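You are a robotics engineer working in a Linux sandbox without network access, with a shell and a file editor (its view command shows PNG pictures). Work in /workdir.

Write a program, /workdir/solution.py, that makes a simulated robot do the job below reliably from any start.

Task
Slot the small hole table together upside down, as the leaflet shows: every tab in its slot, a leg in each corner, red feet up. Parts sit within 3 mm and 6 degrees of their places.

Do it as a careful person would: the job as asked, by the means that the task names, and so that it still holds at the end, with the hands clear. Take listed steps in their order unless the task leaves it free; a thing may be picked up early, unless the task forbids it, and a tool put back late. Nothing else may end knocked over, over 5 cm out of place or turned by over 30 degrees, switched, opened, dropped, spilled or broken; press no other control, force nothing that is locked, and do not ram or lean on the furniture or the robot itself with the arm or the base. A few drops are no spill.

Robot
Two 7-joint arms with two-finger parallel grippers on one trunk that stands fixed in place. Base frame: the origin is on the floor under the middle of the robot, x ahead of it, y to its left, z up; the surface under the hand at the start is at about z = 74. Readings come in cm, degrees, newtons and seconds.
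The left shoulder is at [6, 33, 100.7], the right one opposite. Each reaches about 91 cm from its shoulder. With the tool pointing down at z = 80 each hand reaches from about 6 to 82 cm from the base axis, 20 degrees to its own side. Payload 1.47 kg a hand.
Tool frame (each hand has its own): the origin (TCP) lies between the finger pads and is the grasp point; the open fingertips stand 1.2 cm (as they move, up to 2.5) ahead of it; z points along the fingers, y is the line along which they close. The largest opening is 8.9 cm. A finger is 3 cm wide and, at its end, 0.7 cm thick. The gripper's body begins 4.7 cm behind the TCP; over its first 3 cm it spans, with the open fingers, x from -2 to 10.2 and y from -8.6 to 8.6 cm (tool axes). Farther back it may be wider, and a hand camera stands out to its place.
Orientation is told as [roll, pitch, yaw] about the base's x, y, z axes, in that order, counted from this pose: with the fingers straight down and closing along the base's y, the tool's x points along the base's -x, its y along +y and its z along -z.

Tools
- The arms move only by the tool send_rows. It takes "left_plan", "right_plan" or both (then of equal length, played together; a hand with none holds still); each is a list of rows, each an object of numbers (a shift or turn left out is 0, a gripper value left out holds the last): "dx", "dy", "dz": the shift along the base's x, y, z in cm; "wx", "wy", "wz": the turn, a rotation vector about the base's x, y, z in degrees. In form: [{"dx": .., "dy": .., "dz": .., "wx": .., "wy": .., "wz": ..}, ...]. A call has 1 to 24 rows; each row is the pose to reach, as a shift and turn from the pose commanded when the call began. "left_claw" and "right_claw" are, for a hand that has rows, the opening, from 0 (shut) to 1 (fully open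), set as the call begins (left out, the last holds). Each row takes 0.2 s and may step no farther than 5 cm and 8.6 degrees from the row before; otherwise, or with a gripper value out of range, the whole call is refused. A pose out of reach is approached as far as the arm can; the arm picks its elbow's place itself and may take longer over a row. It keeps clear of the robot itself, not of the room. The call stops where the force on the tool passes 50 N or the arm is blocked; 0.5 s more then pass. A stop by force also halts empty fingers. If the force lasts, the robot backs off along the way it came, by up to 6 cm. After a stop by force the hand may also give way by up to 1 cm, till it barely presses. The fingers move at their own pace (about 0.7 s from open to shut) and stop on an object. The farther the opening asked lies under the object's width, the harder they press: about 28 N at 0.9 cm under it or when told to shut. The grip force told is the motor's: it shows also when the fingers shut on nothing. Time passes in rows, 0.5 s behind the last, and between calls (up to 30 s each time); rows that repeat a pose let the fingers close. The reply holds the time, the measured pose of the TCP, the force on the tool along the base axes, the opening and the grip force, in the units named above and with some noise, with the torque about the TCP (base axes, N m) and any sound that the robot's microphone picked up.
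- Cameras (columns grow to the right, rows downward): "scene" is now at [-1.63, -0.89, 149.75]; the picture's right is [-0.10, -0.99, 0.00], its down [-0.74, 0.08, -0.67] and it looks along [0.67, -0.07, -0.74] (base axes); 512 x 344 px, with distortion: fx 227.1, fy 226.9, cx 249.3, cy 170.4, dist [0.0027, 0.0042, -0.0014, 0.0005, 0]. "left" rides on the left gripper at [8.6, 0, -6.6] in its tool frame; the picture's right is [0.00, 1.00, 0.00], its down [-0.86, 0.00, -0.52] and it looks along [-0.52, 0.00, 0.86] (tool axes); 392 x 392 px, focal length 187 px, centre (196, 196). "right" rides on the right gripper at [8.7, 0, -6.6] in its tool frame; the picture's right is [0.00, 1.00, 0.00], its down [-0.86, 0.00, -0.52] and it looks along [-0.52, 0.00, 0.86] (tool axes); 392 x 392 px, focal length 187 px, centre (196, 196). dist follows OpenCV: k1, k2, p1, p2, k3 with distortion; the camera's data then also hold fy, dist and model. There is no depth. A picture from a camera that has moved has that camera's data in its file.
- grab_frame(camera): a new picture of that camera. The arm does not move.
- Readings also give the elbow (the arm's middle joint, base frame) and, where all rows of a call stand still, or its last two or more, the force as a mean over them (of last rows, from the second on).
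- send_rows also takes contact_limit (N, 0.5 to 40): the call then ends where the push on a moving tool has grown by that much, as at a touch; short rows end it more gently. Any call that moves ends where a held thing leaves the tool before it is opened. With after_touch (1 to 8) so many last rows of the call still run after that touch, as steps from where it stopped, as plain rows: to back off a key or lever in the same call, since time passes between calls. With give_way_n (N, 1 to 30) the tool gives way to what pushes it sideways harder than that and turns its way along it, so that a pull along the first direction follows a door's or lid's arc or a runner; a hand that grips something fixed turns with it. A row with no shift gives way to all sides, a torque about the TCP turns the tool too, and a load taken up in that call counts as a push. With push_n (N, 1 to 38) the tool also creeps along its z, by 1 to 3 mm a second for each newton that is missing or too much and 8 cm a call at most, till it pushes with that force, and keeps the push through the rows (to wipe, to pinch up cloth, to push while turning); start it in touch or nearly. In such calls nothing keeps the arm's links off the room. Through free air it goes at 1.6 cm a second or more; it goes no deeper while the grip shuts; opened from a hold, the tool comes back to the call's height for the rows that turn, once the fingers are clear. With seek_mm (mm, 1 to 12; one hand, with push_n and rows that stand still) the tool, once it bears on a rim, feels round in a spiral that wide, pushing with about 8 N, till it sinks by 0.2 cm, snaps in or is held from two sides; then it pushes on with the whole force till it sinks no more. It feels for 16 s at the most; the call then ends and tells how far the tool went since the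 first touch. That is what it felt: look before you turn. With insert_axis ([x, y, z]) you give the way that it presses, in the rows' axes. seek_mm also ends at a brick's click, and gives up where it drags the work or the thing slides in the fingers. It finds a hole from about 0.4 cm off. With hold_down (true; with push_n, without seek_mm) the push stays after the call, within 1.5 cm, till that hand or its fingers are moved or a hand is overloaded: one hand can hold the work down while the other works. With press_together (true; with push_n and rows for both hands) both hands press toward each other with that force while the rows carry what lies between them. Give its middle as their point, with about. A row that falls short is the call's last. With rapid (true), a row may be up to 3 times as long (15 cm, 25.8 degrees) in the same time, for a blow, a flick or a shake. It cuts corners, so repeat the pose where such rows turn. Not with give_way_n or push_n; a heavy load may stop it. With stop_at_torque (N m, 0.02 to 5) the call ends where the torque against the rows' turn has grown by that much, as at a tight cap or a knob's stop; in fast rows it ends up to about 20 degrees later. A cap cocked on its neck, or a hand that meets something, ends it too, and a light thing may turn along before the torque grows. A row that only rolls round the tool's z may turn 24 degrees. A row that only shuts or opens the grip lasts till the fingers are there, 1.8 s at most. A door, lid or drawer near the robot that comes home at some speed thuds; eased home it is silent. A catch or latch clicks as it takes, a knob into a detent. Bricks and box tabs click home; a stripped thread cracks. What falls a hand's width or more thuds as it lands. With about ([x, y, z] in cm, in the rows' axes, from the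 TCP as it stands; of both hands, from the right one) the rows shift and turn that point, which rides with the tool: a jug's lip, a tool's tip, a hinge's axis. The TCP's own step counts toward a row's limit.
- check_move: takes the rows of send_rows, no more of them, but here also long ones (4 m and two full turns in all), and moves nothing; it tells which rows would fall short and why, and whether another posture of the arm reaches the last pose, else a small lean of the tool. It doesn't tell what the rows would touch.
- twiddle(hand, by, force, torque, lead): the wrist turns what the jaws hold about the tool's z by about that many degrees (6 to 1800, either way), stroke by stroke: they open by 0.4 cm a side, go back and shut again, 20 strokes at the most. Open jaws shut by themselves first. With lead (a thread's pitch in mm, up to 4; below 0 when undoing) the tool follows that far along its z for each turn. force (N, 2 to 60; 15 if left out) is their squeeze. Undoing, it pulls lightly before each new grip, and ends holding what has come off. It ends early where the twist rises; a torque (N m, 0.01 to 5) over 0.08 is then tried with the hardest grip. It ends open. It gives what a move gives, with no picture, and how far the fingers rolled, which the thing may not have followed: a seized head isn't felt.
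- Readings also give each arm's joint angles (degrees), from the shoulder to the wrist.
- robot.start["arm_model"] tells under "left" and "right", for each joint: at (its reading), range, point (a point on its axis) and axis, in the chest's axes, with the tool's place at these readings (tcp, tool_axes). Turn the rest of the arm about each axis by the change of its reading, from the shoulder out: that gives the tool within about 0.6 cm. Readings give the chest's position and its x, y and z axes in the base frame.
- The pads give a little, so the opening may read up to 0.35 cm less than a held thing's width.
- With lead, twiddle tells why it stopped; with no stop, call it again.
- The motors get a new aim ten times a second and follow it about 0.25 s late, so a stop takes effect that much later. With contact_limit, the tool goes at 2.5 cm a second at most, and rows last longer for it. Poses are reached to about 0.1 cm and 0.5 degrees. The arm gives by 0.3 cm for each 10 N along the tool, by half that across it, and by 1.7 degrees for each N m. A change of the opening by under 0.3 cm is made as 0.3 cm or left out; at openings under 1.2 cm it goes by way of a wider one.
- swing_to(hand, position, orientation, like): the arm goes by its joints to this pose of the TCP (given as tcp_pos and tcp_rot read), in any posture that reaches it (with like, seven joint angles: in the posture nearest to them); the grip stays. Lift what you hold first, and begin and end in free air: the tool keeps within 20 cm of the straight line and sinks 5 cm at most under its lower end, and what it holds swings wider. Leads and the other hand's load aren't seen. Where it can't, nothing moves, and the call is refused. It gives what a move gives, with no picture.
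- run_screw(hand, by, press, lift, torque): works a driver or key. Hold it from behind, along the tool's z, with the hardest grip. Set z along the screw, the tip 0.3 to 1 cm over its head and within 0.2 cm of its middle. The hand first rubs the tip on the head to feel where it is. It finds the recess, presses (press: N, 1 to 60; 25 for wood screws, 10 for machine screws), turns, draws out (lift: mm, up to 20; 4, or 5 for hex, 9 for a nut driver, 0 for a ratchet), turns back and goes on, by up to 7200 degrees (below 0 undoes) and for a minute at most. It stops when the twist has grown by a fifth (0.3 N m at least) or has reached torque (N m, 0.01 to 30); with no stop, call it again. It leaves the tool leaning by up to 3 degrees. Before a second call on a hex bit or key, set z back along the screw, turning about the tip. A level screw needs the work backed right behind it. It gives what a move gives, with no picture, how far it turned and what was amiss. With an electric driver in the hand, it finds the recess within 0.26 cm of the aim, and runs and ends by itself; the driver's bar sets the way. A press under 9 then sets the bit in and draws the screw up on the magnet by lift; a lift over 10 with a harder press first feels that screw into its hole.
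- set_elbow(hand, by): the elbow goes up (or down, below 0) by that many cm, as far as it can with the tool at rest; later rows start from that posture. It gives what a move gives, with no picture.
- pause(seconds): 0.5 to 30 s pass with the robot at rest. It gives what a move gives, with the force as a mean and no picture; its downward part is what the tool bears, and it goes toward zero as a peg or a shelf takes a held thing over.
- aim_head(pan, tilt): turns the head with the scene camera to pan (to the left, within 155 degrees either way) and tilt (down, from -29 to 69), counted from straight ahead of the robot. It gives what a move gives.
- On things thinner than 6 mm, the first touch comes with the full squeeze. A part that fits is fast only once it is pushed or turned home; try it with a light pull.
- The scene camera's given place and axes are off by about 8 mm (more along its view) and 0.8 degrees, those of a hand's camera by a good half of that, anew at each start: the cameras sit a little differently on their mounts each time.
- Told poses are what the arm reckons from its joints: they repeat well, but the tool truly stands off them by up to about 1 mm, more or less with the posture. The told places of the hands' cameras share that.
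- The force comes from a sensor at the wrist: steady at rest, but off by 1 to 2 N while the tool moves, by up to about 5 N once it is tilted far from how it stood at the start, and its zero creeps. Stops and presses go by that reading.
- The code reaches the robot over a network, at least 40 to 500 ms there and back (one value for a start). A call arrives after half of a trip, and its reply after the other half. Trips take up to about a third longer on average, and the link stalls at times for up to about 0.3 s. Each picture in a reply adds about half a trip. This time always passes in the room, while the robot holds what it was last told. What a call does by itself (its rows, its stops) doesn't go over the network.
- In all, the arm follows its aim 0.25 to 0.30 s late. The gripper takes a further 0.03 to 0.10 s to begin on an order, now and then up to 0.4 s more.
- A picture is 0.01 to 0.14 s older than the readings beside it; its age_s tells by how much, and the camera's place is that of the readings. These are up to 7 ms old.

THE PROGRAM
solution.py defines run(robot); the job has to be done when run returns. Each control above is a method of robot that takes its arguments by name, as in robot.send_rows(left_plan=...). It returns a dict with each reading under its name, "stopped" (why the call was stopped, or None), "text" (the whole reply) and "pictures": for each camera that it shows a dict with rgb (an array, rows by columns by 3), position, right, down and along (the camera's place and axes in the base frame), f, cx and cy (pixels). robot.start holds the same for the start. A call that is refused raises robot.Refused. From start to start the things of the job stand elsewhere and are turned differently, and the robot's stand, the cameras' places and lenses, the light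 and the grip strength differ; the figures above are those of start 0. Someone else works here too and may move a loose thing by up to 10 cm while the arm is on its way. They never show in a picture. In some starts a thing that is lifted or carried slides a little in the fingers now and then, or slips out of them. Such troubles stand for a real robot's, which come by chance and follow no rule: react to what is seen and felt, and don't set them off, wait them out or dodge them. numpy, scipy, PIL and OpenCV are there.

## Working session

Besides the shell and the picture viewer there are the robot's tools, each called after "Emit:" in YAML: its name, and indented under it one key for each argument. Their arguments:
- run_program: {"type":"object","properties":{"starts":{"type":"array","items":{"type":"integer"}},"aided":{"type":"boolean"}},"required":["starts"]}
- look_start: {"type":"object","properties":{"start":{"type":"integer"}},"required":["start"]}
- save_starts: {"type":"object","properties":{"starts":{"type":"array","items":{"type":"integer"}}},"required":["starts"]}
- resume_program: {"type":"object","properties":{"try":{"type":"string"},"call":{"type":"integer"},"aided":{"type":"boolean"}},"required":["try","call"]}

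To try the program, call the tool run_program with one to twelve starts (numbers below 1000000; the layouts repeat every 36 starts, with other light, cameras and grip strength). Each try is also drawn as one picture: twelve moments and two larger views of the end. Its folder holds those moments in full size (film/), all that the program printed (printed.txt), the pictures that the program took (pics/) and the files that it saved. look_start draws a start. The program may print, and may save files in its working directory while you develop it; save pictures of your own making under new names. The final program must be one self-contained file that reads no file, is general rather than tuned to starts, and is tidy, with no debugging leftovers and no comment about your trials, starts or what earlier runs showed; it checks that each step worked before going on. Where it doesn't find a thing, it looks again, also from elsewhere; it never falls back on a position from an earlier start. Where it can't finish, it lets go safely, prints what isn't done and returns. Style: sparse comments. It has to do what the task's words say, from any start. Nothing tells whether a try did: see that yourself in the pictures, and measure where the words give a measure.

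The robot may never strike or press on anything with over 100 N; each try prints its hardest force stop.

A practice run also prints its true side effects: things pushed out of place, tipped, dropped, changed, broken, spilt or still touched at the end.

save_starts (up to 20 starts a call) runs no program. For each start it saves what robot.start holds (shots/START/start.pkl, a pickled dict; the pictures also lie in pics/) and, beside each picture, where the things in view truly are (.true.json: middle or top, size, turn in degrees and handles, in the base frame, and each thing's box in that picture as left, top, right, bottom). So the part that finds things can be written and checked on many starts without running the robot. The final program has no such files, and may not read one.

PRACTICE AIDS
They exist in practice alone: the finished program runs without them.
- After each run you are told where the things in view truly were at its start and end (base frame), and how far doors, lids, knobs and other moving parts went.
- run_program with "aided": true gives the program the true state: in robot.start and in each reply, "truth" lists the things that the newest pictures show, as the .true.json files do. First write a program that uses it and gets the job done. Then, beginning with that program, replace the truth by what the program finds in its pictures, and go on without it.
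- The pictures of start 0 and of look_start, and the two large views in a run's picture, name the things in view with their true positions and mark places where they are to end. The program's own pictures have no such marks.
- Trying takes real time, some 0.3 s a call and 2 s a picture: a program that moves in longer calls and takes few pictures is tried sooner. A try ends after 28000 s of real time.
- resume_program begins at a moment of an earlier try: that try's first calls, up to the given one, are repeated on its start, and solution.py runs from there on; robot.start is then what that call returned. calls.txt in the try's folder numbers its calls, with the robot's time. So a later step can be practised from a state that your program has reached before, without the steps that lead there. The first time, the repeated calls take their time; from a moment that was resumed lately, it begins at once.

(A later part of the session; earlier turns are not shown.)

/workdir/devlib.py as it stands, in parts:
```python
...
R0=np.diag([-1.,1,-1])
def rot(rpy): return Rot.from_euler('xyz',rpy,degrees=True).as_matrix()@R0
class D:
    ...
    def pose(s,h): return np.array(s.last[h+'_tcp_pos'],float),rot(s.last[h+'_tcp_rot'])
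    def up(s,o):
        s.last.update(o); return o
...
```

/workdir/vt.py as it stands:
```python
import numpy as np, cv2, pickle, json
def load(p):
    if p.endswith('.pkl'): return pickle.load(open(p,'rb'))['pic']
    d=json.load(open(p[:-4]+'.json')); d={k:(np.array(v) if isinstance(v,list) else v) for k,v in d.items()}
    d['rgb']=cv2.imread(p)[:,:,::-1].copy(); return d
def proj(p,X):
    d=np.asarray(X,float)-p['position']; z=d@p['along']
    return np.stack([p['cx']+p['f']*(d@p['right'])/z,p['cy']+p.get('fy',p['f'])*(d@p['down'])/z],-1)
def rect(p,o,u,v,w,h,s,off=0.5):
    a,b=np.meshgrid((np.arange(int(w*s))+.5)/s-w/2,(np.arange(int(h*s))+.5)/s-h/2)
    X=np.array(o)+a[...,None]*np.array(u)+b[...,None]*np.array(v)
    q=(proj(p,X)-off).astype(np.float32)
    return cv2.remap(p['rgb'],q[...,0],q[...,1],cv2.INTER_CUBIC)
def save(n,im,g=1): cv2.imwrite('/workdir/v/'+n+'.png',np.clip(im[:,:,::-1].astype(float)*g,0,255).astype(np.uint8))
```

```bash
cd /workdir; cat devlib.py > solution.py; cat >> solution.py <<'E'
K=('dx','dy','dz','wx','wy','wz')
np.set_printoptions(precision=2,suppress=True,linewidth=200)
def run(robot):
    d=D(robot); h='left'
    P=np.array([57,8,86.]); Rr=rot([0,0,60])
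    d.up(robot.swing_to(hand=h,position=list(P),orientation=[0,0,60]))
    def err(c):
        p,R=d.pose(h); return np.r_[p-P,Rot.from_matrix(R@Rr.T).as_rotvec(degrees=True)]-c
    rng=np.random.default_rng(0)
    for i in range(10):
        c=rng.normal(size=6)*[.1,.1,.1,.2,.2,.2]*(1 if i<7 else .2)
        R=Rot.from_rotvec(c[3:],degrees=True).as_matrix()@Rr
        t=d.last['clock']
        o=d.up(robot.swing_to(hand=h,position=list(P+c[:3]),orientation=list(Rot.from_matrix(R@R0).as_euler('xyz',degrees=True)),like=d.last[h+'_joint angles']))
        print('swing',c,err(c),round(o['clock']-t,1),o[h+'_joint angles'])
        o=d.up(robot.pause(seconds=0.5)); print('   pause',err(c))
        o=d.up(robot.send_rows(left_plan=[dict(dz=-.5*k) for k in range(1,5)])); print('   down',err(c+[0,0,-2,0,0,0]))
        o=d.up(robot.send_rows(left_plan=[dict(dz=.5*k) for k in range(1,5)])); print('   up  ',err(c))
    e0=err(0)
    for i in range(10):
        o=d.up(robot.send_rows(left_plan=[dict(dx=.03)])); print('x',err(0)-e0)
    e0=err(0)
    for i in range(8):
        o=d.up(robot.send_rows(left_plan=[dict(wx=.15)])); print('wx',err(0)-e0)
E
```

```text
(no output)
```

Emit:
run_program:
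  starts: [18]

```text
start 18: the program ran to its end; ended at 79 s after 59 calls; force stops 0; side effects: none; picture: runs/008_start18/film.png
truly, at the start (base frame, cm): slotted hole plate middle [57.3, 3.6, 74.3], turned 107.0 degrees; long rib middle [57.0, 32.6, 76.9], turned 0.0 degrees; long apron middle [57.0, 29.2, 76.9], turned 0.0 degrees; long rib middle [57.0, 25.8, 76.9], turned 0.0 degrees; long apron middle [57.0, 22.4, 76.9], turned 0.0 degrees; cross rib middle [57.0, -13.4, 76.9], turned 0.0 degrees; short apron middle [57.0, -16.8, 76.9], turned 0.0 degrees; cross rib middle [57.0, -20.2, 76.9], turned 0.0 degrees; short apron middle [57.0, -23.6, 76.9], turned 0.0 degrees; square tube leg middle [52.2, -30.9, 79.5], turned 61.0 degrees; square tube leg middle [73.4, -34.2, 79.5], turned -43.0 degrees; square tube leg middle [38.5, 6.5, 79.5], turned -89.0 degrees; square tube leg middle [39.4, -15.8, 79.5], turned 175.0 degrees; blue plug middle [54.7, 49.3, 74.8], turned -90.0 degrees
truly, at the end (base frame, cm): slotted hole plate middle [57.3, 3.6, 74.3], turned 107.0 degrees; long rib middle [57.0, 32.6, 76.9], turned 0.0 degrees; long apron middle [57.0, 29.2, 76.9], turned 0.0 degrees; long rib middle [57.0, 25.8, 76.9], turned 0.0 degrees; long apron middle [57.0, 22.4, 76.9], turned 0.0 degrees; cross rib middle [57.0, -13.4, 76.9], turned 0.0 degrees; short apron middle [57.0, -16.8, 76.9], turned 0.0 degrees; cross rib middle [57.0, -20.2, 76.9], turned 0.0 degrees; short apron middle [57.0, -23.6, 76.9], turned 0.0 degrees; square tube leg middle [52.2, -30.9, 79.5], turned 61.0 degrees; square tube leg middle [73.4, -34.2, 79.5], turned -43.0 degrees; square tube leg middle [38.5, 6.5, 79.5], turned -89.0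 degrees; square tube leg middle [39.4, -15.8, 79.5], turned 175.0 degrees; leaflet middle [85.3, 10.7, 87.3], turned -92.0 degrees; blue plug middle [54.7, 49.3, 74.8], turned -90.0 degrees
1.4, 16.7, 54.8, -104.8]
   pause [ 0.03  0.04  0.01 -0.27  0.13  0.13]
   down [-0.03  0.01 -0.03 -0.22  0.22  0.13]
   up   [ 0.01  0.03  0.04 -0.27  0.13  0.13]
swing [ 0.09  0.01 -0.07 -0.18 -0.09  0.04] [ 0.02 -0.04  0.05  0.18  0.09  0.16] 1.2 [53.0, 28.8, -31.4, 101.1, 17.9, 55.1, -105.4]
   pause [-0.   -0.03  0.02  0.18  0.09  0.16]
   down [0.04 0.05 0.   0.23 0.18 0.16]
   up   [0.04 0.02 0.02 0.18 0.09 0.16]
swing [-0.1  -0.02 -0.02  0.11  0.04  0.07] [ 0.02  0.    0.04 -0.11 -0.04  0.13] 1.1 [52.7, 28.3, -30.8, 101.6, 17.2, 54.9, -105.0]
   pause [ 0.02  0.    0.02 -0.11 -0.04  0.13]
   down [-0.03  0.02 -0.01 -0.11 -0.04  0.13]
   up   [-0.01 -0.02  0.05 -0.11 -0.04  0.03]
swing [-0.07 -0.01  0.08  0.3  -0.25  0.3 ] [-0.04 -0.03  0.02 -0.3   0.25 -0.1 ] 1.1 [52.1, 28.1, -30.1, 101.5, 16.7, 54.9, -104.6]
   pause [-0.04 -0.03  0.01 -0.3   0.25 -0.1 ]
   down [-0.04 -0.05  0.   -0.3   0.25 -0.1 ]
   up   [-0.03  0.04  0.05  0.1   0.14 -0.1 ]
swing [ 0.03  0.02  0.01 -0.01  0.06  0.08] [ 0.04  0.06 -0.03 -0.06  0.21  0.22] 1.1 [52.9, 28.8, -31.4, 101.1, 18.0, 55.3, -105.5]
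   pause [-0.01 -0.01 -0.04  0.06  0.03  0.12]
   down [-0.05  0.03 -0.03  0.11  0.12  0.12]
   up   [-0.04 -0.03  0.02  0.06  0.03  0.12]
swing [ 0.04  0.03  0.01 -0.05 -0.    0.03] [-0.04 -0.02  0.    0.1   0.09  0.17] 1.1 [52.6, 28.6, -30.8, 101.2, 17.3, 55.1, -105.0]
   pause [-0.04 -0.02  0.01  0.1   0.09  0.17]
   down [ 0.    0.05 -0.02  0.15  0.17  0.27]
   up   [ 0.02 -0.05  0.    0.1   0.09  0.17]
swing [-0.03  0.01  0.01  0.03 -0.05 -0.03] [-0.03 -0.04 -0.02  0.02  0.13  0.23] 1.0 [52.1, 28.3, -30.2, 101.4, 16.9, 55.0, -104.7]
   pause [-0.03 -0.03 -0.03  0.02  0.13  0.23]
   down [-0.01 -0.03  0.    0.07  0.22  0.23]
   up   [ 0.03  0.02 -0.01  0.02  0.13  0.23]
x [ 0.   -0.01  0.01  0.    0.    0.  ]
x [ 0.   -0.02  0.01  0.    0.    0.  ]
x [ 0.11 -0.02  0.    0.05  0.09 -0.  ]
x [ 0.12 -0.02  0.01  0.    0.    0.  ]
x [ 0.11 -0.02  0.01  0.    0.    0.  ]
x [ 0.18 -0.01 -0.01  0.05  0.09 -0.  ]
x [ 0.18 -0.02  0.    0.    0.    0.  ]
x [ 0.18 -0.02  0.    0.    0.    0.  ]
x [ 0.18 -0.02  0.    0.    0.    0.  ]
x [ 0.29 -0.03  0.01  0.    0.    0.  ]
wx [0.   0.   0.01 0.   0.   0.  ]
wx [0.   0.   0.01 0.   0.   0.  ]
wx [ 0.   -0.02  0.02  0.5   0.06 -0.5 ]
wx [ 0.   -0.01  0.    0.58  0.01 -0.5 ]
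wx [ 0.   -0.01  0.01  0.58  0.01 -0.5 ]
wx [ 0.   -0.01  0.01  0.58  0.01 -0.5 ]
wx [ 0.01 -0.02  0.02  1.08  0.07 -0.49]
wx [ 0.   -0.02  0.01  1.08  0.07 -0.49]
```

```bash
cd /workdir; cat $(ls -d runs/* | tail -1)/printed.txt | head -24
```

```text
swing [ 0.01 -0.01  0.06  0.02 -0.11  0.07] [ 0.04 -0.01  0.02 -0.02  0.11  0.13] 1.0 [53.4, 28.8, -31.8, 101.1, 18.0, 55.2, -105.5]
   pause [ 0.03 -0.01  0.01 -0.02  0.11  0.13]
   down [-0.05 -0.04  0.01  0.03  0.19  0.13]
   up   [ 0.03  0.01  0.04 -0.02  0.11  0.13]
swing [ 0.13  0.09 -0.07 -0.25 -0.12  0.01] [0.02 0.01 0.01 0.3  0.21 0.19] 1.1 [52.6, 28.8, -31.1, 101.1, 17.6, 55.0, -105.4]
   pause [0.01 0.01 0.01 0.25 0.12 0.19]
   down [ 0.02  0.06 -0.04  0.3   0.21  0.19]
   up   [ 0.03 -0.    0.02  0.25  0.12  0.19]
swing [-0.23 -0.02 -0.12 -0.15 -0.11 -0.06] [0.01 0.01 0.01 0.15 0.11 0.16] 1.0 [52.5, 28.1, -30.4, 101.9, 17.0, 54.6, -104.8]
   pause [ 0.01 -0.01  0.    0.15  0.11  0.26]
   down [ 0.03 -0.03 -0.08  0.2   0.2   0.26]
   up   [-0.02  0.06 -0.01  0.15  0.11  0.26]
swing [ 0.04  0.1  -0.01  0.27 -0.13  0.07] [ 0.04  0.03  0.01 -0.27  0.13  0.13] 1.1 [51.5, 28.2, -29.7, 101.4, 16.7, 54.8, -104.8]
   pause [ 0.03  0.04  0.01 -0.27  0.13  0.13]
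   down [-0.03  0.01 -0.03 -0.22  0.22  0.13]
   up   [ 0.01  0.03  0.04 -0.27  0.13  0.13]
swing [ 0.09  0.01 -0.07 -0.18 -0.09  0.04] [ 0.02 -0.04  0.05  0.18  0.09  0.16] 1.2 [53.0, 28.8, -31.4, 101.1, 17.9, 55.1, -105.4]
   pause [-0.   -0.03  0.02  0.18  0.09  0.16]
   down [0.04 0.05 0.   0.23 0.18 0.16]
   up   [0.04 0.02 0.02 0.18 0.09 0.16]
swing [-0.1  -0.02 -0.02  0.11  0.04  0.07] [ 0.02  0.    0.04 -0.11 -0.04  0.13] 1.1 [52.7, 28.3, -30.8, 101.6, 17.2, 54.9, -105.0]
   pause [ 0.02  0.    0.02 -0.11 -0.04  0.13]
   down [-0.03  0.02 -0.01 -0.11 -0.04  0.13]
   up   [-0.01 -0.02  0.05 -0.11 -0.04  0.03]
```

```bash
cd /workdir; python3 -c "
from vt import *
ims=[]
for s in range(36):
    p=load(f'shots/{s}/pics/000_scene.png'); t=[t for t in json.load(open(f'shots/{s}/pics/000_scene.true.json'))['things'] if 'hole plate' in t['name']][0]
    u,v=proj(p,t['centre']).astype(int); x0=int(np.clip(u-125,0,512-270)); y0=max(v-85,0)
    im=p['rgb'][y0:y0+160,x0:x0+270].copy(); cv2.putText(im,str(s),(2,155),0,.5,(255,255,0)); ims.append(im)
save('a',np.vstack([np.hstack(ims[i*6:i*6+6]) for i in range(6)]))
"
```

```text
(no output)
```

View /workdir/v/a.png

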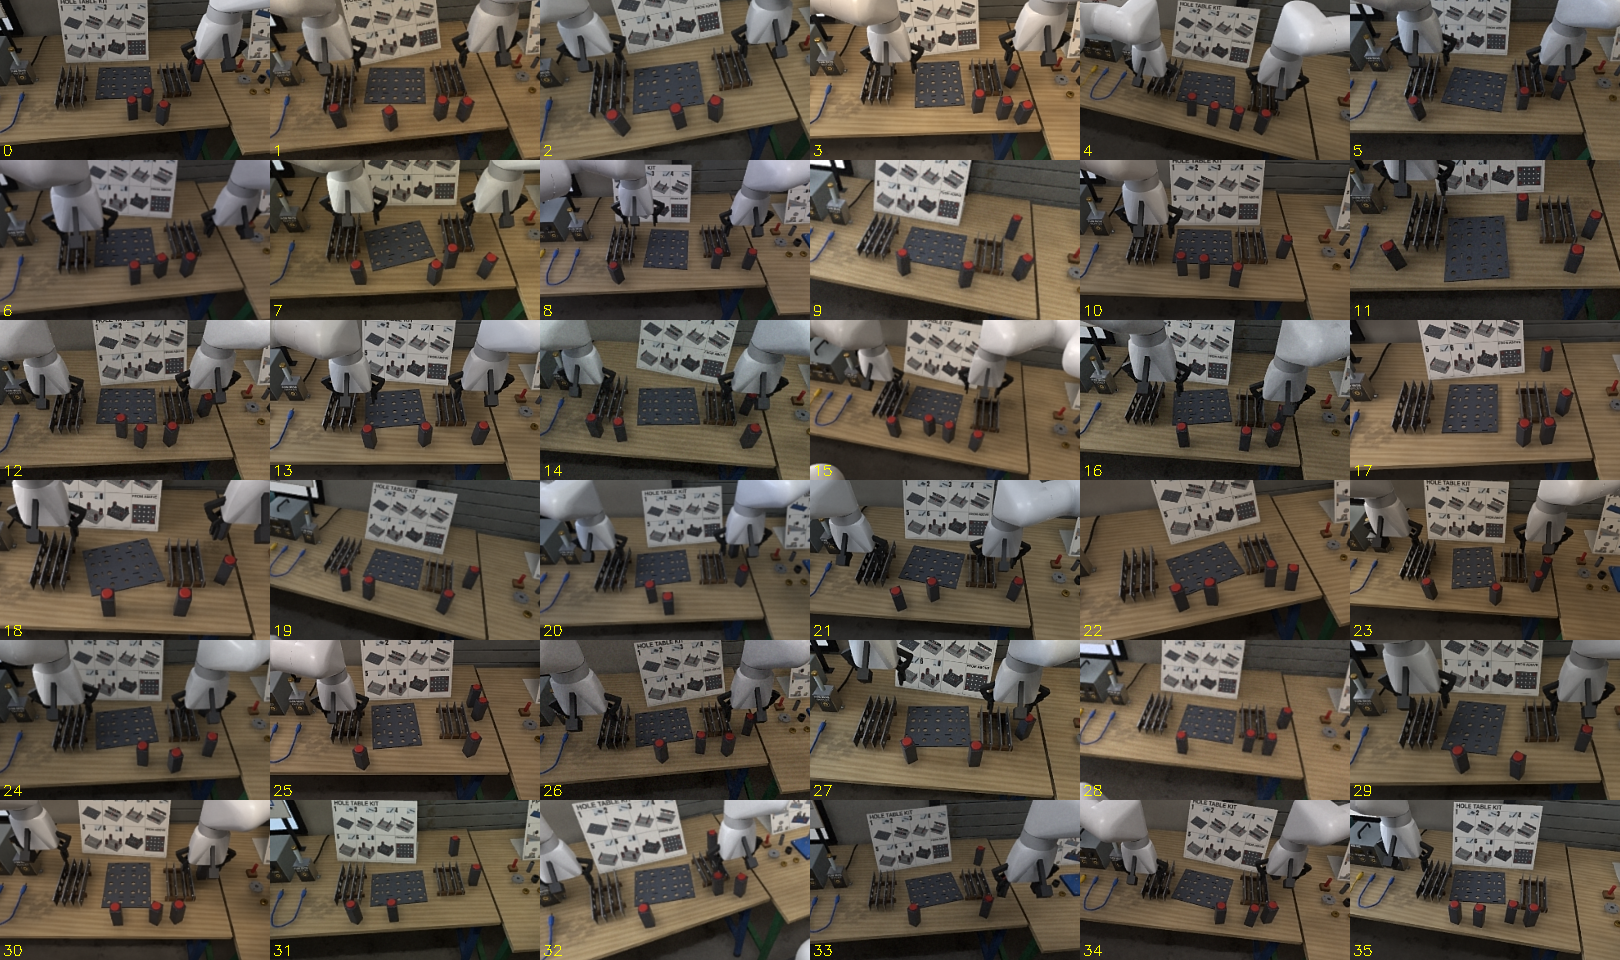

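```bash
cd /workdir; mkdir -p src; cat > exp1.py <<'E'
from vt import *
from scipy.spatial.transform import Rotation as Rot
from scipy.optimize import least_squares
from scipy.ndimage import map_coordinates
np.set_printoptions(precision=3,suppress=True,linewidth=200)
def frame(x,y,z,yaw):
    T=np.eye(4);T[:3,:3]=Rot.from_euler('z',yaw,degrees=True).as_matrix();T[:3,3]=x,y,z;return T
def pr(p,fix,X):
    R=np.stack([p['right'],p['down'],p['along']],1); R=Rot.from_matrix(R).as_matrix()
    c=(X-p['position'])@R-fix[:3]; c=c@Rot.from_rotvec(fix[3:6],degrees=True).as_matrix()
    xy=c[...,:2]/c[...,2:]; r2=(xy**2).sum(-1,keepdims=True)
    return xy*(1+fix[7]*r2)*p['f']*(1+fix[6])+195.5
def eye(p,fix): return p['position']+np.stack([p['right'],p['down'],p['along']],1)@fix[:3]
# geometry: pitch fixed 5
G0=dict(r=.8,L=12.8,W=10.3,lr_u=4,lr_v=5,lr_l=1.2,lr_w=.23,cr_u=7.5,cr_v=2.4,cr_l=1.,cr_w=.23,la_u=8.2,la_v=9.55,la_l=1.2,la_w=.23,sa_u=12.05,sa_v=5.6,sa_l=1.,sa_w=.23)
def model(g):
    P=[];N=[];C=[]
    a=np.arange(16)*np.pi/8;c=np.c_[np.cos(a),np.sin(a)]
    for u in range(-2,3):
        for v in (-7.5,-2.5,2.5,7.5): P.append([u*5,v]+g['r']*c);N.append(-c);C+=[0]*16
    def box(cu,cv,hu,hv,sg,nu,nv,cl):
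        for s in (-1,1):
            t=np.linspace(-1,1,nu+2)[1:-1];P.append(np.c_[cu+t*hu,np.full(nu,cv+s*hv)]);N.append(np.tile([0,s*sg],(nu,1)))
            t=np.linspace(-1,1,nv+2)[1:-1];P.append(np.c_[np.full(nv,cu+s*hu),cv+t*hv]);N.append(np.tile([s*sg,0],(nv,1)))
            C.extend([cl]*(nu+nv))
    box(0,0,g['L'],g['W'],1,40,32,1)
    for k in ('lr','cr','la','sa'):
        for su in (-1,1):
            for sv in (-1,1):
                if k[0]=='l': box(su*g[k+'_u'],sv*g[k+'_v'],g[k+'_l'],g[k+'_w'],-1,5,1,2)
                else: box(su*g[k+'_u'],sv*g[k+'_v'],g[k+'_w'],g[k+'_l'],-1,1,5,2)
    P=np.vstack(P);N=np.vstack(N);return np.c_[P,0*P[:,0]],np.c_[N,0*P[:,0]],np.array(C)
def measure(p,fix,T,g,reach):
    P,N,C=model(g);X=P@T[:3,:3].T+T[:3,3];n3=N@T[:3,:3].T;t3=np.cross([0,0,1],n3)
    uv=pr(p,fix,X);t=pr(p,fix,X+.01*t3)-uv;t/=np.linalg.norm(t,axis=1,keepdims=True);n=np.c_[t[:,1],-t[:,0]]
    n*=np.sign(((pr(p,fix,X+.01*n3)-uv)*n).sum(1))[:,None]
    wall=((pr(p,fix,X-[0,0,.6])-uv)*n).sum(1)
    s=np.arange(-reach-1,reach+1.01,.25)
    q=uv[:,None,None]+s[None,:,None,None]*n[:,None,None]+np.array([-.7,0,.7])[None,None,:,None]*t[:,None,None]
    prof=np.stack([map_coordinates(p['rgb'][...,c].astype(float),[q[...,1],q[...,0]],order=3) for c in range(3)],-1).mean(2)
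    gr=np.linalg.norm(prof[:,4:]-prof[:,:-4],axis=-1);s=s[2:-2]
    pk=np.zeros_like(gr,bool);pk[:,1:-1]=(gr[:,1:-1]>=gr[:,:-2])&(gr[:,1:-1]>gr[:,2:])
    sc=np.where(pk,gr*np.exp(-.5*(s/(reach*.6))**2),0);i=sc.argmax(1).clip(1,len(s)-2);k=np.arange(len(i))
    a,b,c=gr[k,i-1],gr[k,i],gr[k,i+1];d=s[i]+.25*.5*(a-c)/np.minimum(a-2*b+c,-1e-6)
    ok=(sc.max(1)>8)&(uv>3).all(1)&(uv[:,0]<388)&(uv[:,1]<365)&~((uv[:,1]>230)&(abs(abs(uv[:,0]-196)-130)<70))
    return ok,uv+d[:,None]*n,n,wall,b,C,d
if __name__=='__main__':
    pics=[load(f'runs/005_start15/cl{i}.pkl') for i in range(7)]
    keys=list(G0);x=np.r_[np.zeros(8),58.8,16.7,74.6,-94,[G0[k] for k in keys],np.zeros(18)]
    def unpack(x): return x[:8],frame(*x[8:12]),dict(zip(keys,x[12:])),np.r_[0,0,0,x[-18:]].reshape(-1,3)
    for it,reach in enumerate([7,6,4,3,2,1.5,1.5,1.5]):
        fix,T,g,off=unpack(x);M=[]
        for p,o in zip(pics,off):
            To=T.copy();To[:3,3]+=o;M.append(measure(p,fix,To,g,reach))
        free=np.r_[0:6,8:12] if it<4 else np.arange(len(x))
        def res(y,split=False):
            z=x.copy();z[free]=y;fix,T,g,off=unpack(z);P=model(g)[0]@T[:3,:3].T+T[:3,3];r=[]
            for p,o,(ok,uv,n,wall,b,C,d) in zip(pics,off,M):
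                u=ok&((wall<0)|(wall>2.5))&((C<2)|(it>4)); r.append(((uv-pr(p,fix,P+o))*n).sum(1)[u])
            return r if split else np.concatenate(r+[off.ravel()*2])
        x[free]=least_squares(res,x[free],loss='cauchy',f_scale=reach*.15).x
        print(x[:12],[round(float(np.median(abs(r))),3) for r in res(x[free],True)])
    print({k:round(float(v),3) for k,v in unpack(x)[2].items()});print(unpack(x)[3])
    ok,uv,n,wall,b,C,d=[np.concatenate([m[i] for m in M]) for i in range(7)]
    for c in range(3):
        print(c,[(lo,int(u.sum()),round(float(np.median(d[u])),2),round(float(np.median(abs(d[u]-np.median(d[u])))),2)) for lo,hi in zip([-20,-3,-1,0,1,2,3,4],[-3,-1,0,1,2,3,4,20]) for u in [ok&(C==c)&(wall>lo)&(wall<=hi)] if u.any()])
    save('a',cv2.resize(pics[6]['rgb'],None,fx=3,fy=3,interpolation=cv2.INTER_NEAREST),1.3)
E
python3 exp1.py
```

```text
[ -0.27   -0.321   0.047  -0.206  -0.271  -0.209   0.      0.     58.696  16.572  74.726 -93.766] [0.456, 0.604, 1.081, 0.531, 1.113, 0.399, 0.431]
[ -0.28   -0.21    0.026  -0.014  -0.268  -0.217   0.      0.     58.7    16.559  74.74  -93.77 ] [0.207, 0.159, 0.175, 0.209, 0.147, 0.153, 0.187]
[ -0.28   -0.208   0.022  -0.016  -0.268  -0.218   0.      0.     58.7    16.559  74.746 -93.771] [0.181, 0.136, 0.158, 0.198, 0.144, 0.141, 0.185]
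[ -0.279  -0.209   0.021  -0.019  -0.269  -0.218   0.      0.     58.7    16.559  74.747 -93.77 ] [0.178, 0.135, 0.153, 0.196, 0.13, 0.135, 0.184]
[ -0.276  -0.2     0.03    0.021  -0.234  -0.372  -0.      0.001  58.71   16.557  74.713 -93.621] [0.131, 0.082, 0.116, 0.118, 0.082, 0.12, 0.104]
[ -0.276  -0.201   0.031   0.02   -0.233  -0.377  -0.      0.     58.71   16.557  74.713 -93.617] [0.126, 0.078, 0.112, 0.112, 0.08, 0.124, 0.097]
[ -0.276  -0.201   0.031   0.019  -0.232  -0.376  -0.      0.     58.71   16.557  74.713 -93.617] [0.124, 0.079, 0.112, 0.112, 0.079, 0.124, 0.096]
[ -0.276  -0.201   0.031   0.019  -0.232  -0.376  -0.      0.     58.71   16.557  74.713 -93.617] [0.124, 0.079, 0.112, 0.112, 0.079, 0.124, 0.096]
{'r': 0.781, 'L': 12.807, 'W': 10.303, 'lr_u': -5166.747, 'lr_v': 13377.351, 'lr_l': -16901.98, 'lr_w': 10463.155, 'cr_u': -28182.74, 'cr_v': -3164.07, 'cr_l': 3534.078, 'cr_w': -27479.879, 'la_u': -14086.977, 'la_v': -21503.041, 'la_l': -25022.898, 'la_w': 13460.13, 'sa_u': 2149.827, 'sa_v': 17417.741, 'sa_l': 8654.698, 'sa_w': 3766.245}
[[ 0.     0.     0.   ]
 [-0.032 -0.008  0.009]
 [-0.006 -0.003  0.004]
 [-0.009 -0.016  0.043]
 [-0.007  0.001  0.014]
 [-0.008  0.006  0.007]
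 [ 0.01   0.018 -0.014]]
0 [(-20, 63, 0.04, 0.12), (-3, 536, 0.01, 0.1), (-1, 400, -0.02, 0.09), (0, 395, -0.04, 0.1), (1, 365, 0.07, 0.08), (2, 292, 0.1, 0.09), (3, 82, 0.03, 0.07), (4, 7, -0.08, 0.02)]
1 [(-20, 131, 0.01, 0.07), (-3, 653, -0.0, 0.12), (-1, 75, -0.01, 0.16)]
2 []
```

View /workdir/v/a.png

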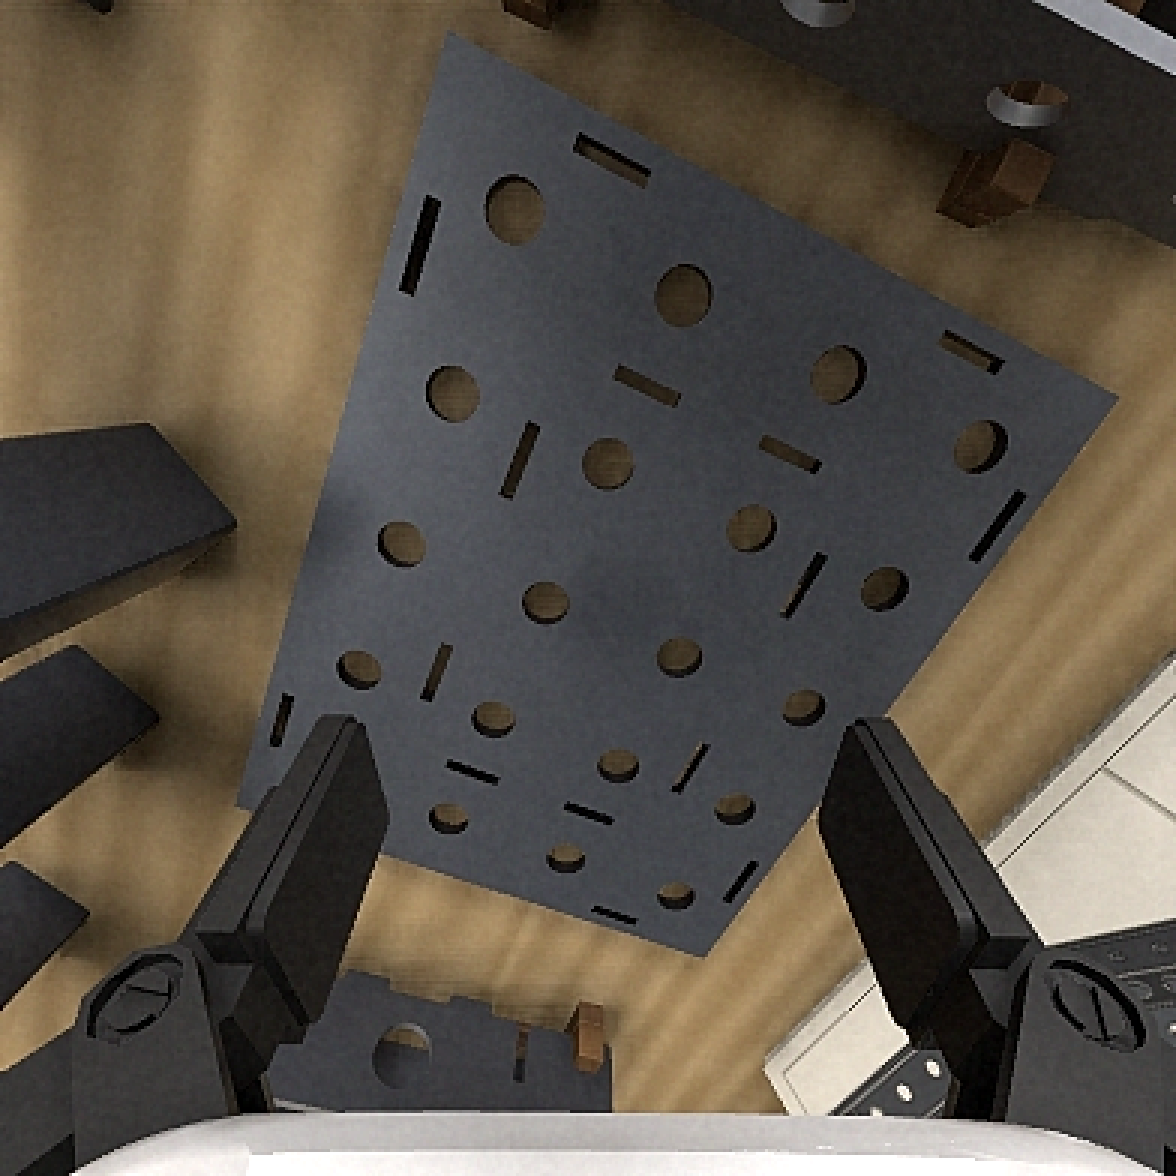

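```bash
cd /workdir; sed -i 's/np.concatenate(r+\[off.ravel()\*2\])/np.concatenate(r+[off.ravel()*2,(z[12:12+len(keys)]-[G0[k] for k in keys])*.3])/; s/((C<2)|(it>4))/((C<2)|(it>3))/; s/(wall<0)|(wall>2.5)/(wall<0)|(wall>1.5)/; s/\[7,6,4,3,2,1.5,1.5,1.5\]/[7,6,4,3,2,2,1.5,1.5,1.5]/' exp1.py; python3 exp1.py | tail -13
```

```text
[ -0.289  -0.206   0.021   0.017  -0.197  -0.414   0.001   0.     58.711  16.556  74.69  -93.572] [0.129, 0.072, 0.12, 0.134, 0.083, 0.114, 0.09]
[ -0.289  -0.206   0.021   0.017  -0.197  -0.414   0.001   0.     58.711  16.556  74.69  -93.572] [0.129, 0.072, 0.12, 0.134, 0.083, 0.114, 0.09]
{'r': 0.778, 'L': 12.81, 'W': 10.306, 'lr_u': 4.006, 'lr_v': 5.002, 'lr_l': 1.211, 'lr_w': 0.209, 'cr_u': 7.505, 'cr_v': 2.403, 'cr_l': 1.016, 'cr_w': 0.21, 'la_u': 8.208, 'la_v': 9.523, 'la_l': 1.214, 'la_w': 0.209, 'sa_u': 12.024, 'sa_v': 5.6, 'sa_l': 1.015, 'sa_w': 0.213}
[[ 0.     0.     0.   ]
 [-0.036 -0.008  0.016]
 [-0.007 -0.001  0.003]
 [-0.008 -0.022  0.032]
 [-0.009  0.004  0.025]
 [-0.009  0.005  0.007]
 [ 0.012  0.021  0.001]]
0 [(-20, 63, 0.03, 0.11), (-3, 536, 0.01, 0.11), (-1, 400, -0.03, 0.09), (0, 396, -0.08, 0.1), (1, 365, 0.01, 0.08), (2, 291, 0.05, 0.08), (3, 82, 0.01, 0.07), (4, 7, -0.07, 0.07)]
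1 [(-20, 129, 0.0, 0.07), (-3, 656, 0.0, 0.12), (-1, 74, -0.01, 0.16)]
2 [(-20, 66, 0.09, 0.08), (-3, 346, 0.05, 0.14), (-1, 193, -0.04, 0.12), (0, 197, -0.07, 0.1), (1, 196, -0.02, 0.1), (2, 185, 0.01, 0.07), (3, 65, -0.0, 0.07), (4, 5, 0.08, 0.03)]
```

```bash
cd /workdir; cat > dev2.py <<'E'
import numpy as np, cv2, json, pickle, time
from scipy.spatial.transform import Rotation as Rot
np.set_printoptions(precision=2,suppress=True,linewidth=200)
R0=np.diag([-1.,1,-1]); K=('dx','dy','dz','wx','wy','wz')
def rot(rpy): return Rot.from_euler('xyz',rpy,degrees=True).as_matrix()@R0
def rv(R): return Rot.from_matrix(R).as_rotvec(degrees=True)
class Arm:
    def __init__(s,robot,h,state):
        s.r=robot;s.h=h;s.st=state;s.sync()
    def get(s,k): return np.array(s.st[s.h+'_'+k],float)
    def sync(s): s.p=s.get('tcp_pos');s.R=rot(s.get('tcp_rot'))
    def rows(s,poses,claw=None,**kw):
        rows=[dict(zip(K,map(float,np.r_[p-s.p,rv(R@s.R.T)]))) for p,R in poses]
        if claw is not None: kw[s.h+'_claw']=claw
        o=s.r.send_rows(**{s.h+'_plan':rows},**kw); s.st.update(o)
        if o['stopped']: s.sync()
        else: s.p,s.R=np.array(poses[-1][0],float),poses[-1][1]
        return o
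    def move(s,p,rpy=None,step=4,turn=8,**kw):
        p=np.array(p,float);p0=s.p;Ra=s.R;w=np.zeros(3) if rpy is None else rv(rot(rpy)@Ra.T)
        n=int(max(1,np.ceil(np.linalg.norm(p-p0)/step),np.ceil(np.linalg.norm(w)/turn)))
        P=[(p0+(p-p0)*t,Rot.from_rotvec(w*t,degrees=True).as_matrix()@Ra) for t in (np.arange(n)+1)/n]
        for i in range(0,n,24):
            o=s.rows(P[i:i+24],**kw)
            if o['stopped']: break
        return o
    def claw(s,w): return s.rows([(s.p,s.R)],claw=w/8.9)
    def swing(s,p,rpy):
        s.st.update(s.r.swing_to(hand=s.h,position=list(map(float,p)),orientation=list(map(float,rpy)))); s.sync()
    def show(s,tag=''): print(tag,s.st['clock'],*[s.get(k) for k in ('tcp_pos','tcp_rot','contact_force','torque','grip_width')],(s.st['stopped'] or '')[:70])
    def snap(s,name=None,cam=None):
        o=s.r.grab_frame(camera=cam or s.h); s.st.update(o); p=o['pictures'][cam or s.h]
        if name: pickle.dump(dict(pic=p,state={k:v for k,v in s.st.items() if k!='pictures'}),open(name+'.pkl','wb'))
        return p
def truth(st,name): return [t for t in st['truth'] if name in t['name']]
E
cat dev2.py > solution.py; cat >> solution.py <<'E'
def run(robot):
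    st=dict(robot.start); a=Arm(robot,'left',st); b=Arm(robot,'right',st)
    b.move([40,-40,105])
    a.swing([52,10,98],[0,0,90])
    def pl():
        a.snap(cam='scene'); t=truth(st,'hole plate')[0]; print('   plate',t['centre'],t['yaw']); return np.array(t['centre'])
    c=pl()
    for opening,F,off,mv in [(8.9,10,[0,0],[-3,0,0]),(8.9,20,[0,0],[-3,0,0]),(8.9,30,[0,0],[3,0,0]),(8.9,30,[0,0],[0,0,10]),(0,20,[0,0],[-3,0,0]),(0,30,[0,0],[3,0,0]),(8.9,30,[-5,0],[-3,0,0])]:
        a.move([c[0]+off[0],c[1]+off[1],82],[0,0,90],claw=opening/8.9)
        a.move(a.p-[0,0,8],contact_limit=5); a.show('touch')
        a.rows([(a.p,a.R)]*3,push_n=F); a.sync(); a.show('push')
        p=a.p.copy()
        for k in range(2):
            P=[(a.p+np.r_[mv[:2],0]*t/2,Rot.from_euler('z',mv[2]*t/2,degrees=True).as_matrix()@a.R) for t in np.arange(1,7)/6]
            a.rows(P,push_n=F); a.sync(); a.show('drag')
        a.move([a.p[0],a.p[1],82]); c=pl()
E
```

```text
(no output)
```

Emit:
run_program:
  starts: [14]
  aided: true

```text
start 14: the program ran to its end; ended at 77 s after 52 calls; force stops 0; side effects: none; picture: runs/009_start14/film.png
truly, at the start (base frame, cm): slotted hole plate middle [62.2, 2.9, 74.3], turned -84.0 degrees; long rib middle [62.0, 32.6, 76.9], turned 0.0 degrees; long apron middle [62.0, 29.2, 76.9], turned 0.0 degrees; long rib middle [62.0, 25.8, 76.9], turned 0.0 degrees; long apron middle [62.0, 22.4, 76.9], turned 0.0 degrees; cross rib middle [62.0, -13.4, 76.9], turned 0.0 degrees; short apron middle [62.0, -16.8, 76.9], turned 0.0 degrees; cross rib middle [62.0, -20.2, 76.9], turned 0.0 degrees; short apron middle [62.0, -23.6, 76.9], turned 0.0 degrees; square tube leg middle [45.7, -27.8, 79.5], turned -80.0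 degrees; square tube leg middle [61.6, -29.4, 79.5], turned 65.0 degrees; square tube leg middle [45.6, 29.7, 79.5], turned -7.0 degrees; square tube leg middle [44.5, 19.7, 79.5], turned -74.0 degrees; blue plug middle [59.7, 49.3, 74.8], turned -90.0 degrees; blue hose middle [48.5, 54.6, 74.5]; blue plug middle [59.7, 59.7, 74.8], turned -90.0 degrees
truly, at the end (base frame, cm): slotted hole plate middle [63.1, 2.7, 74.3], turned -84.0 degrees; long rib middle [62.0, 32.6, 76.9], turned 0.0 degrees; long apron middle [62.0, 29.2, 76.9], turned 0.0 degrees; long rib middle [62.0, 25.8, 76.9], turned 0.0 degrees; long apron middle [62.0, 22.4, 76.9], turned 0.0 degrees; cross rib middle [62.0, -13.4, 76.9], turned 0.0 degrees; short apron middle [62.0, -16.8, 76.9], turned 0.0 degrees; cross rib middle [62.0, -20.2, 76.9], turned 0.0 degrees; short apron middle [62.0, -23.6, 76.9], turned 0.0 degrees; square tube leg middle [45.7, -27.8, 79.5], turned -80.0 degrees; square tube leg middle [61.6, -29.4, 79.5], turned 65.0 degrees; square tube leg middle [45.6, 29.7, 79.5], turned -7.0 degrees; square tube leg middle [44.5, 19.7, 79.5], turned -74.0 degrees; leaflet middle [90.5, -2.7, 87.3], turned -102.0 degrees; knurled nut middle [52.6, -53.0, 74.8], turned -90.0 degrees; pipe flange middle [60.4, -52.0, 74.9], turned -90.0 degrees
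.6] [ 0.21 -0.41 -0.09] 8.95 
   plate [62.2, 2.9, 74.3] -84.0
touch 29.8 [61.02  2.98 75.99] [ 2.1  0.1 90. ] [-0.5  0.2  1.8] [ 0.03 -0.02  0.02] 8.89 stopped in row 2 (left hand): the force on the tool changed by as much
push 31.0 [61.44  2.96 75.68] [ 1.4  0.1 90.1] [-2.3  3.6 21.7] [ 0.42 -0.11 -0.01] 9.04 
drag 32.8 [62.26  2.87 75.67] [ 2.8  0.  90.4] [-0.4 -0.2  3.3] [ 0.08 -0.11  0.02] 8.91 stopped in row 6 (left hand): the held thing left the tool; the comman
drag 34.6 [63.77  2.61 75.62] [ 3.2  0.  90.5] [-12.5   5.2  31.2] [0.26 0.76 0.14] 8.91 
   plate [62.2, 2.9, 74.3] -84.0
touch 39.9 [62.    3.09 75.85] [-0.3 -0.1 89.8] [0.  0.  0.7] [ 0.04  0.04 -0.01] 8.89 stopped in row 2 (left hand): the force on the tool changed by as much
push 41.2 [62.15  3.04 75.81] [ 0.2  0.  89.5] [-9.7  6.  26.3] [0.46 0.9  0.06] 8.91 
drag 43.0 [62.35  3.07 75.63] [-0.2  0.  94. ] [-7.4  7.8 27.4] [-0.31  0.79 -0.58] 9.13 
drag 44.8 [62.48  3.11 75.5 ] [-0.1  0.  98.9] [-5.9  7.5 29.2] [ 0.35  0.85 -0.44] 9.15 
   plate [62.2, 2.9, 74.3] -84.0
touch 51.5 [62.27  2.94 77.04] [ 0.2  0.  89.9] [0.1 0.4 1. ] [ 0.    0.03 -0.01] 0.0 stopped in row 2 (left hand): the force on the tool changed by as much
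push 52.8 [62.37  2.88 77.03] [ 0.   0.  89.9] [-7.2  3.7 19.8] [0.38 0.3  0.03] 0.0 
drag 54.6 [61.95  2.93 77.03] [-1.7  0.1 89.9] [ 9.2  0.3 17.4] [ 0.28 -0.13 -0.12] 0.0 
drag 56.4 [60.75  2.99 77.04] [-2.2  0.1 90. ] [11.9  1.1 21. ] [ 0.39 -0.15 -0.15] 0.0 
   plate [62.2, 2.9, 74.3] -84.0
touch 60.6 [60.74  2.87 77.04] [ 2.3 -0.1 90. ] [-0.4  0.4  1.5] [ 0.    0.02 -0.01] 0.0 stopped in row 1 (left hand): the force on the tool changed by as much
push 61.9 [60.81  2.83 77.04] [ 1.9  0.  90. ] [-12.9   7.8  28.1] [0.35 0.25 0.06] 0.0 
drag 63.7 [62.15  2.37 77.04] [ 2.  0. 90.] [-13.8   5.2  28.6] [-0.29  0.29 -0.13] 0.0 
drag 65.5 [63.5   2.21 77.04] [ 2.1  0.  90. ] [-17.3   2.9  30.1] [ 0.05  0.34 -0.03] 0.0 
   plate [63.1, 2.7, 74.3] -84.0
touch 71.3 [58.27  3.34 75.82] [ 0.1 -0.1 90. ] [ 0.2 -0.3  0.7] [0.04 0.   0.  ] 8.89 stopped in row 2 (left hand): the force on the tool changed by as much
push 72.5 [58.51  3.32 75.77] [ 0.5  0.  90. ] [-6.5  4.6 25.1] [ 0.44  0.66 -0.08] 8.95 
drag 74.4 [57.93  3.31 75.67] [-1.5  0.  90. ] [ 4.1  3.3 26.9] [ 0.31  0.04 -0.16] 9.04 
drag 76.1 [57.44  3.29 75.76] [-3.2  0.  90.1] [ 0.2 -1.   3. ] [0.06 0.13 0.04] 8.95 stopped in row 6 (left hand): the held thing left the tool; the comman
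   plate [63.1, 2.7, 74.3] -84.0
```

```bash
cd /workdir; cat $(ls -d runs/* | tail -1)/printed.txt | head -12
```

```text
   plate [62.2, 2.9, 74.3] -84.0
touch 9.8 [62.1   2.92 75.83] [ 0.   0.1 89.9] [0.3 0.2 0.8] [ 0.    0.1  -0.02] 8.89 stopped in row 2 (left hand): the force on the tool changed by as much
push 11.0 [62.2   2.92 75.8 ] [ 0.1  0.  90. ] [-4.   2.6 10.5] [ 0.19  0.32 -0.01] 8.91 
drag 12.8 [61.2   2.91 75.7 ] [-1.3  0.2 89.9] [4.4 0.4 7.9] [ 0.13 -0.23 -0.04] 9.0 
drag 14.3 [60.51  2.91 75.84] [-1.6  0.2 89.9] [ 0.6 -0.3  2.2] [0.04 0.11 0.  ] 8.91 stopped in row 5 (left hand): the held thing left the tool; the comman
   plate [62.2, 2.9, 74.3] -84.0
touch 19.9 [62.17  2.9  75.83] [ 0.  -0.1 90. ] [-0.4  0.   1.1] [ 0.01 -0.05  0.  ] 8.89 stopped in row 2 (left hand): the force on the tool changed by as much
push 21.1 [62.34  2.88 75.8 ] [ 0.3  0.  89.9] [-6.1  4.1 18.1] [0.28 0.59 0.03] 8.91 
drag 22.9 [61.63  2.87 75.67] [-1.8  0.  90. ] [ 6.2  1.3 16.9] [ 0.2  -0.28 -0.11] 9.0 
drag 24.8 [60.43  2.8  75.66] [-2.4  0.  90.1] [ 7.8  2.  20.6] [ 0.21 -0.41 -0.09] 8.95 
   plate [62.2, 2.9, 74.3] -84.0
touch 29.8 [61.02  2.98 75.99] [ 2.1  0.1 90. ] [-0.5  0.2  1.8] [ 0.03 -0.02  0.02] 8.89 stopped in row 2 (left hand): the force on the tool changed by as much
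```

```bash
cd /workdir; cat dev2.py > solution.py; cat >> solution.py <<'E'
def run(robot):
    st=dict(robot.start); a=Arm(robot,'left',st); b=Arm(robot,'right',st)
    b.move([40,-40,105])
    a.swing([52,10,98],[0,0,180])
    def pl():
        a.snap(cam='scene'); t=truth(st,'hole plate')[0]; print('   plate',t['centre'],t['yaw']); return np.array(t['centre']),t['yaw']
    c,yaw=pl()
    for opening,tip,u,mv in [(8.9,1.23,0,[-3,0,0]),(4.3,2.2,2.5,[-3,0,0]),(8.9,1.23,0,[2,0,0]),(8.9,1.23,0,[0,-2,0]),(8.9,1.23,0,[0,0,-8])]:
        A=Rot.from_euler('z',yaw,degrees=True).as_matrix(); hole=c+A@[u,-2.5,.3]
        rpy=[0,30,yaw+270]; R=rot(rpy); p=hole-R@[-1.4,0,tip-.1]
        a.move(p+[0,0,3],rpy,claw=opening/8.9); a.move(p+[0,0,1]); a.snap('hook%d'%st['clock'])
        a.move(p-[0,0,1],contact_limit=5); a.show('touch'); print(a.get('tcp_pos')-p)
        a.move(a.p-[0,0,.2]); a.show('push'); q=a.p.copy();Rq=a.R
        for k in range(1,5):
            P=[(q+np.r_[mv[:2],0]*t/4,Rot.from_euler('z',mv[2]*t/4,degrees=True).as_matrix()@Rq) for t in k-1+np.arange(1,5)/4]
            a.rows(P); a.show('drag')
        a.sync(); a.move([a.p[0],a.p[1],84]); c,yaw=pl()
E
```

```text
(no output)
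```

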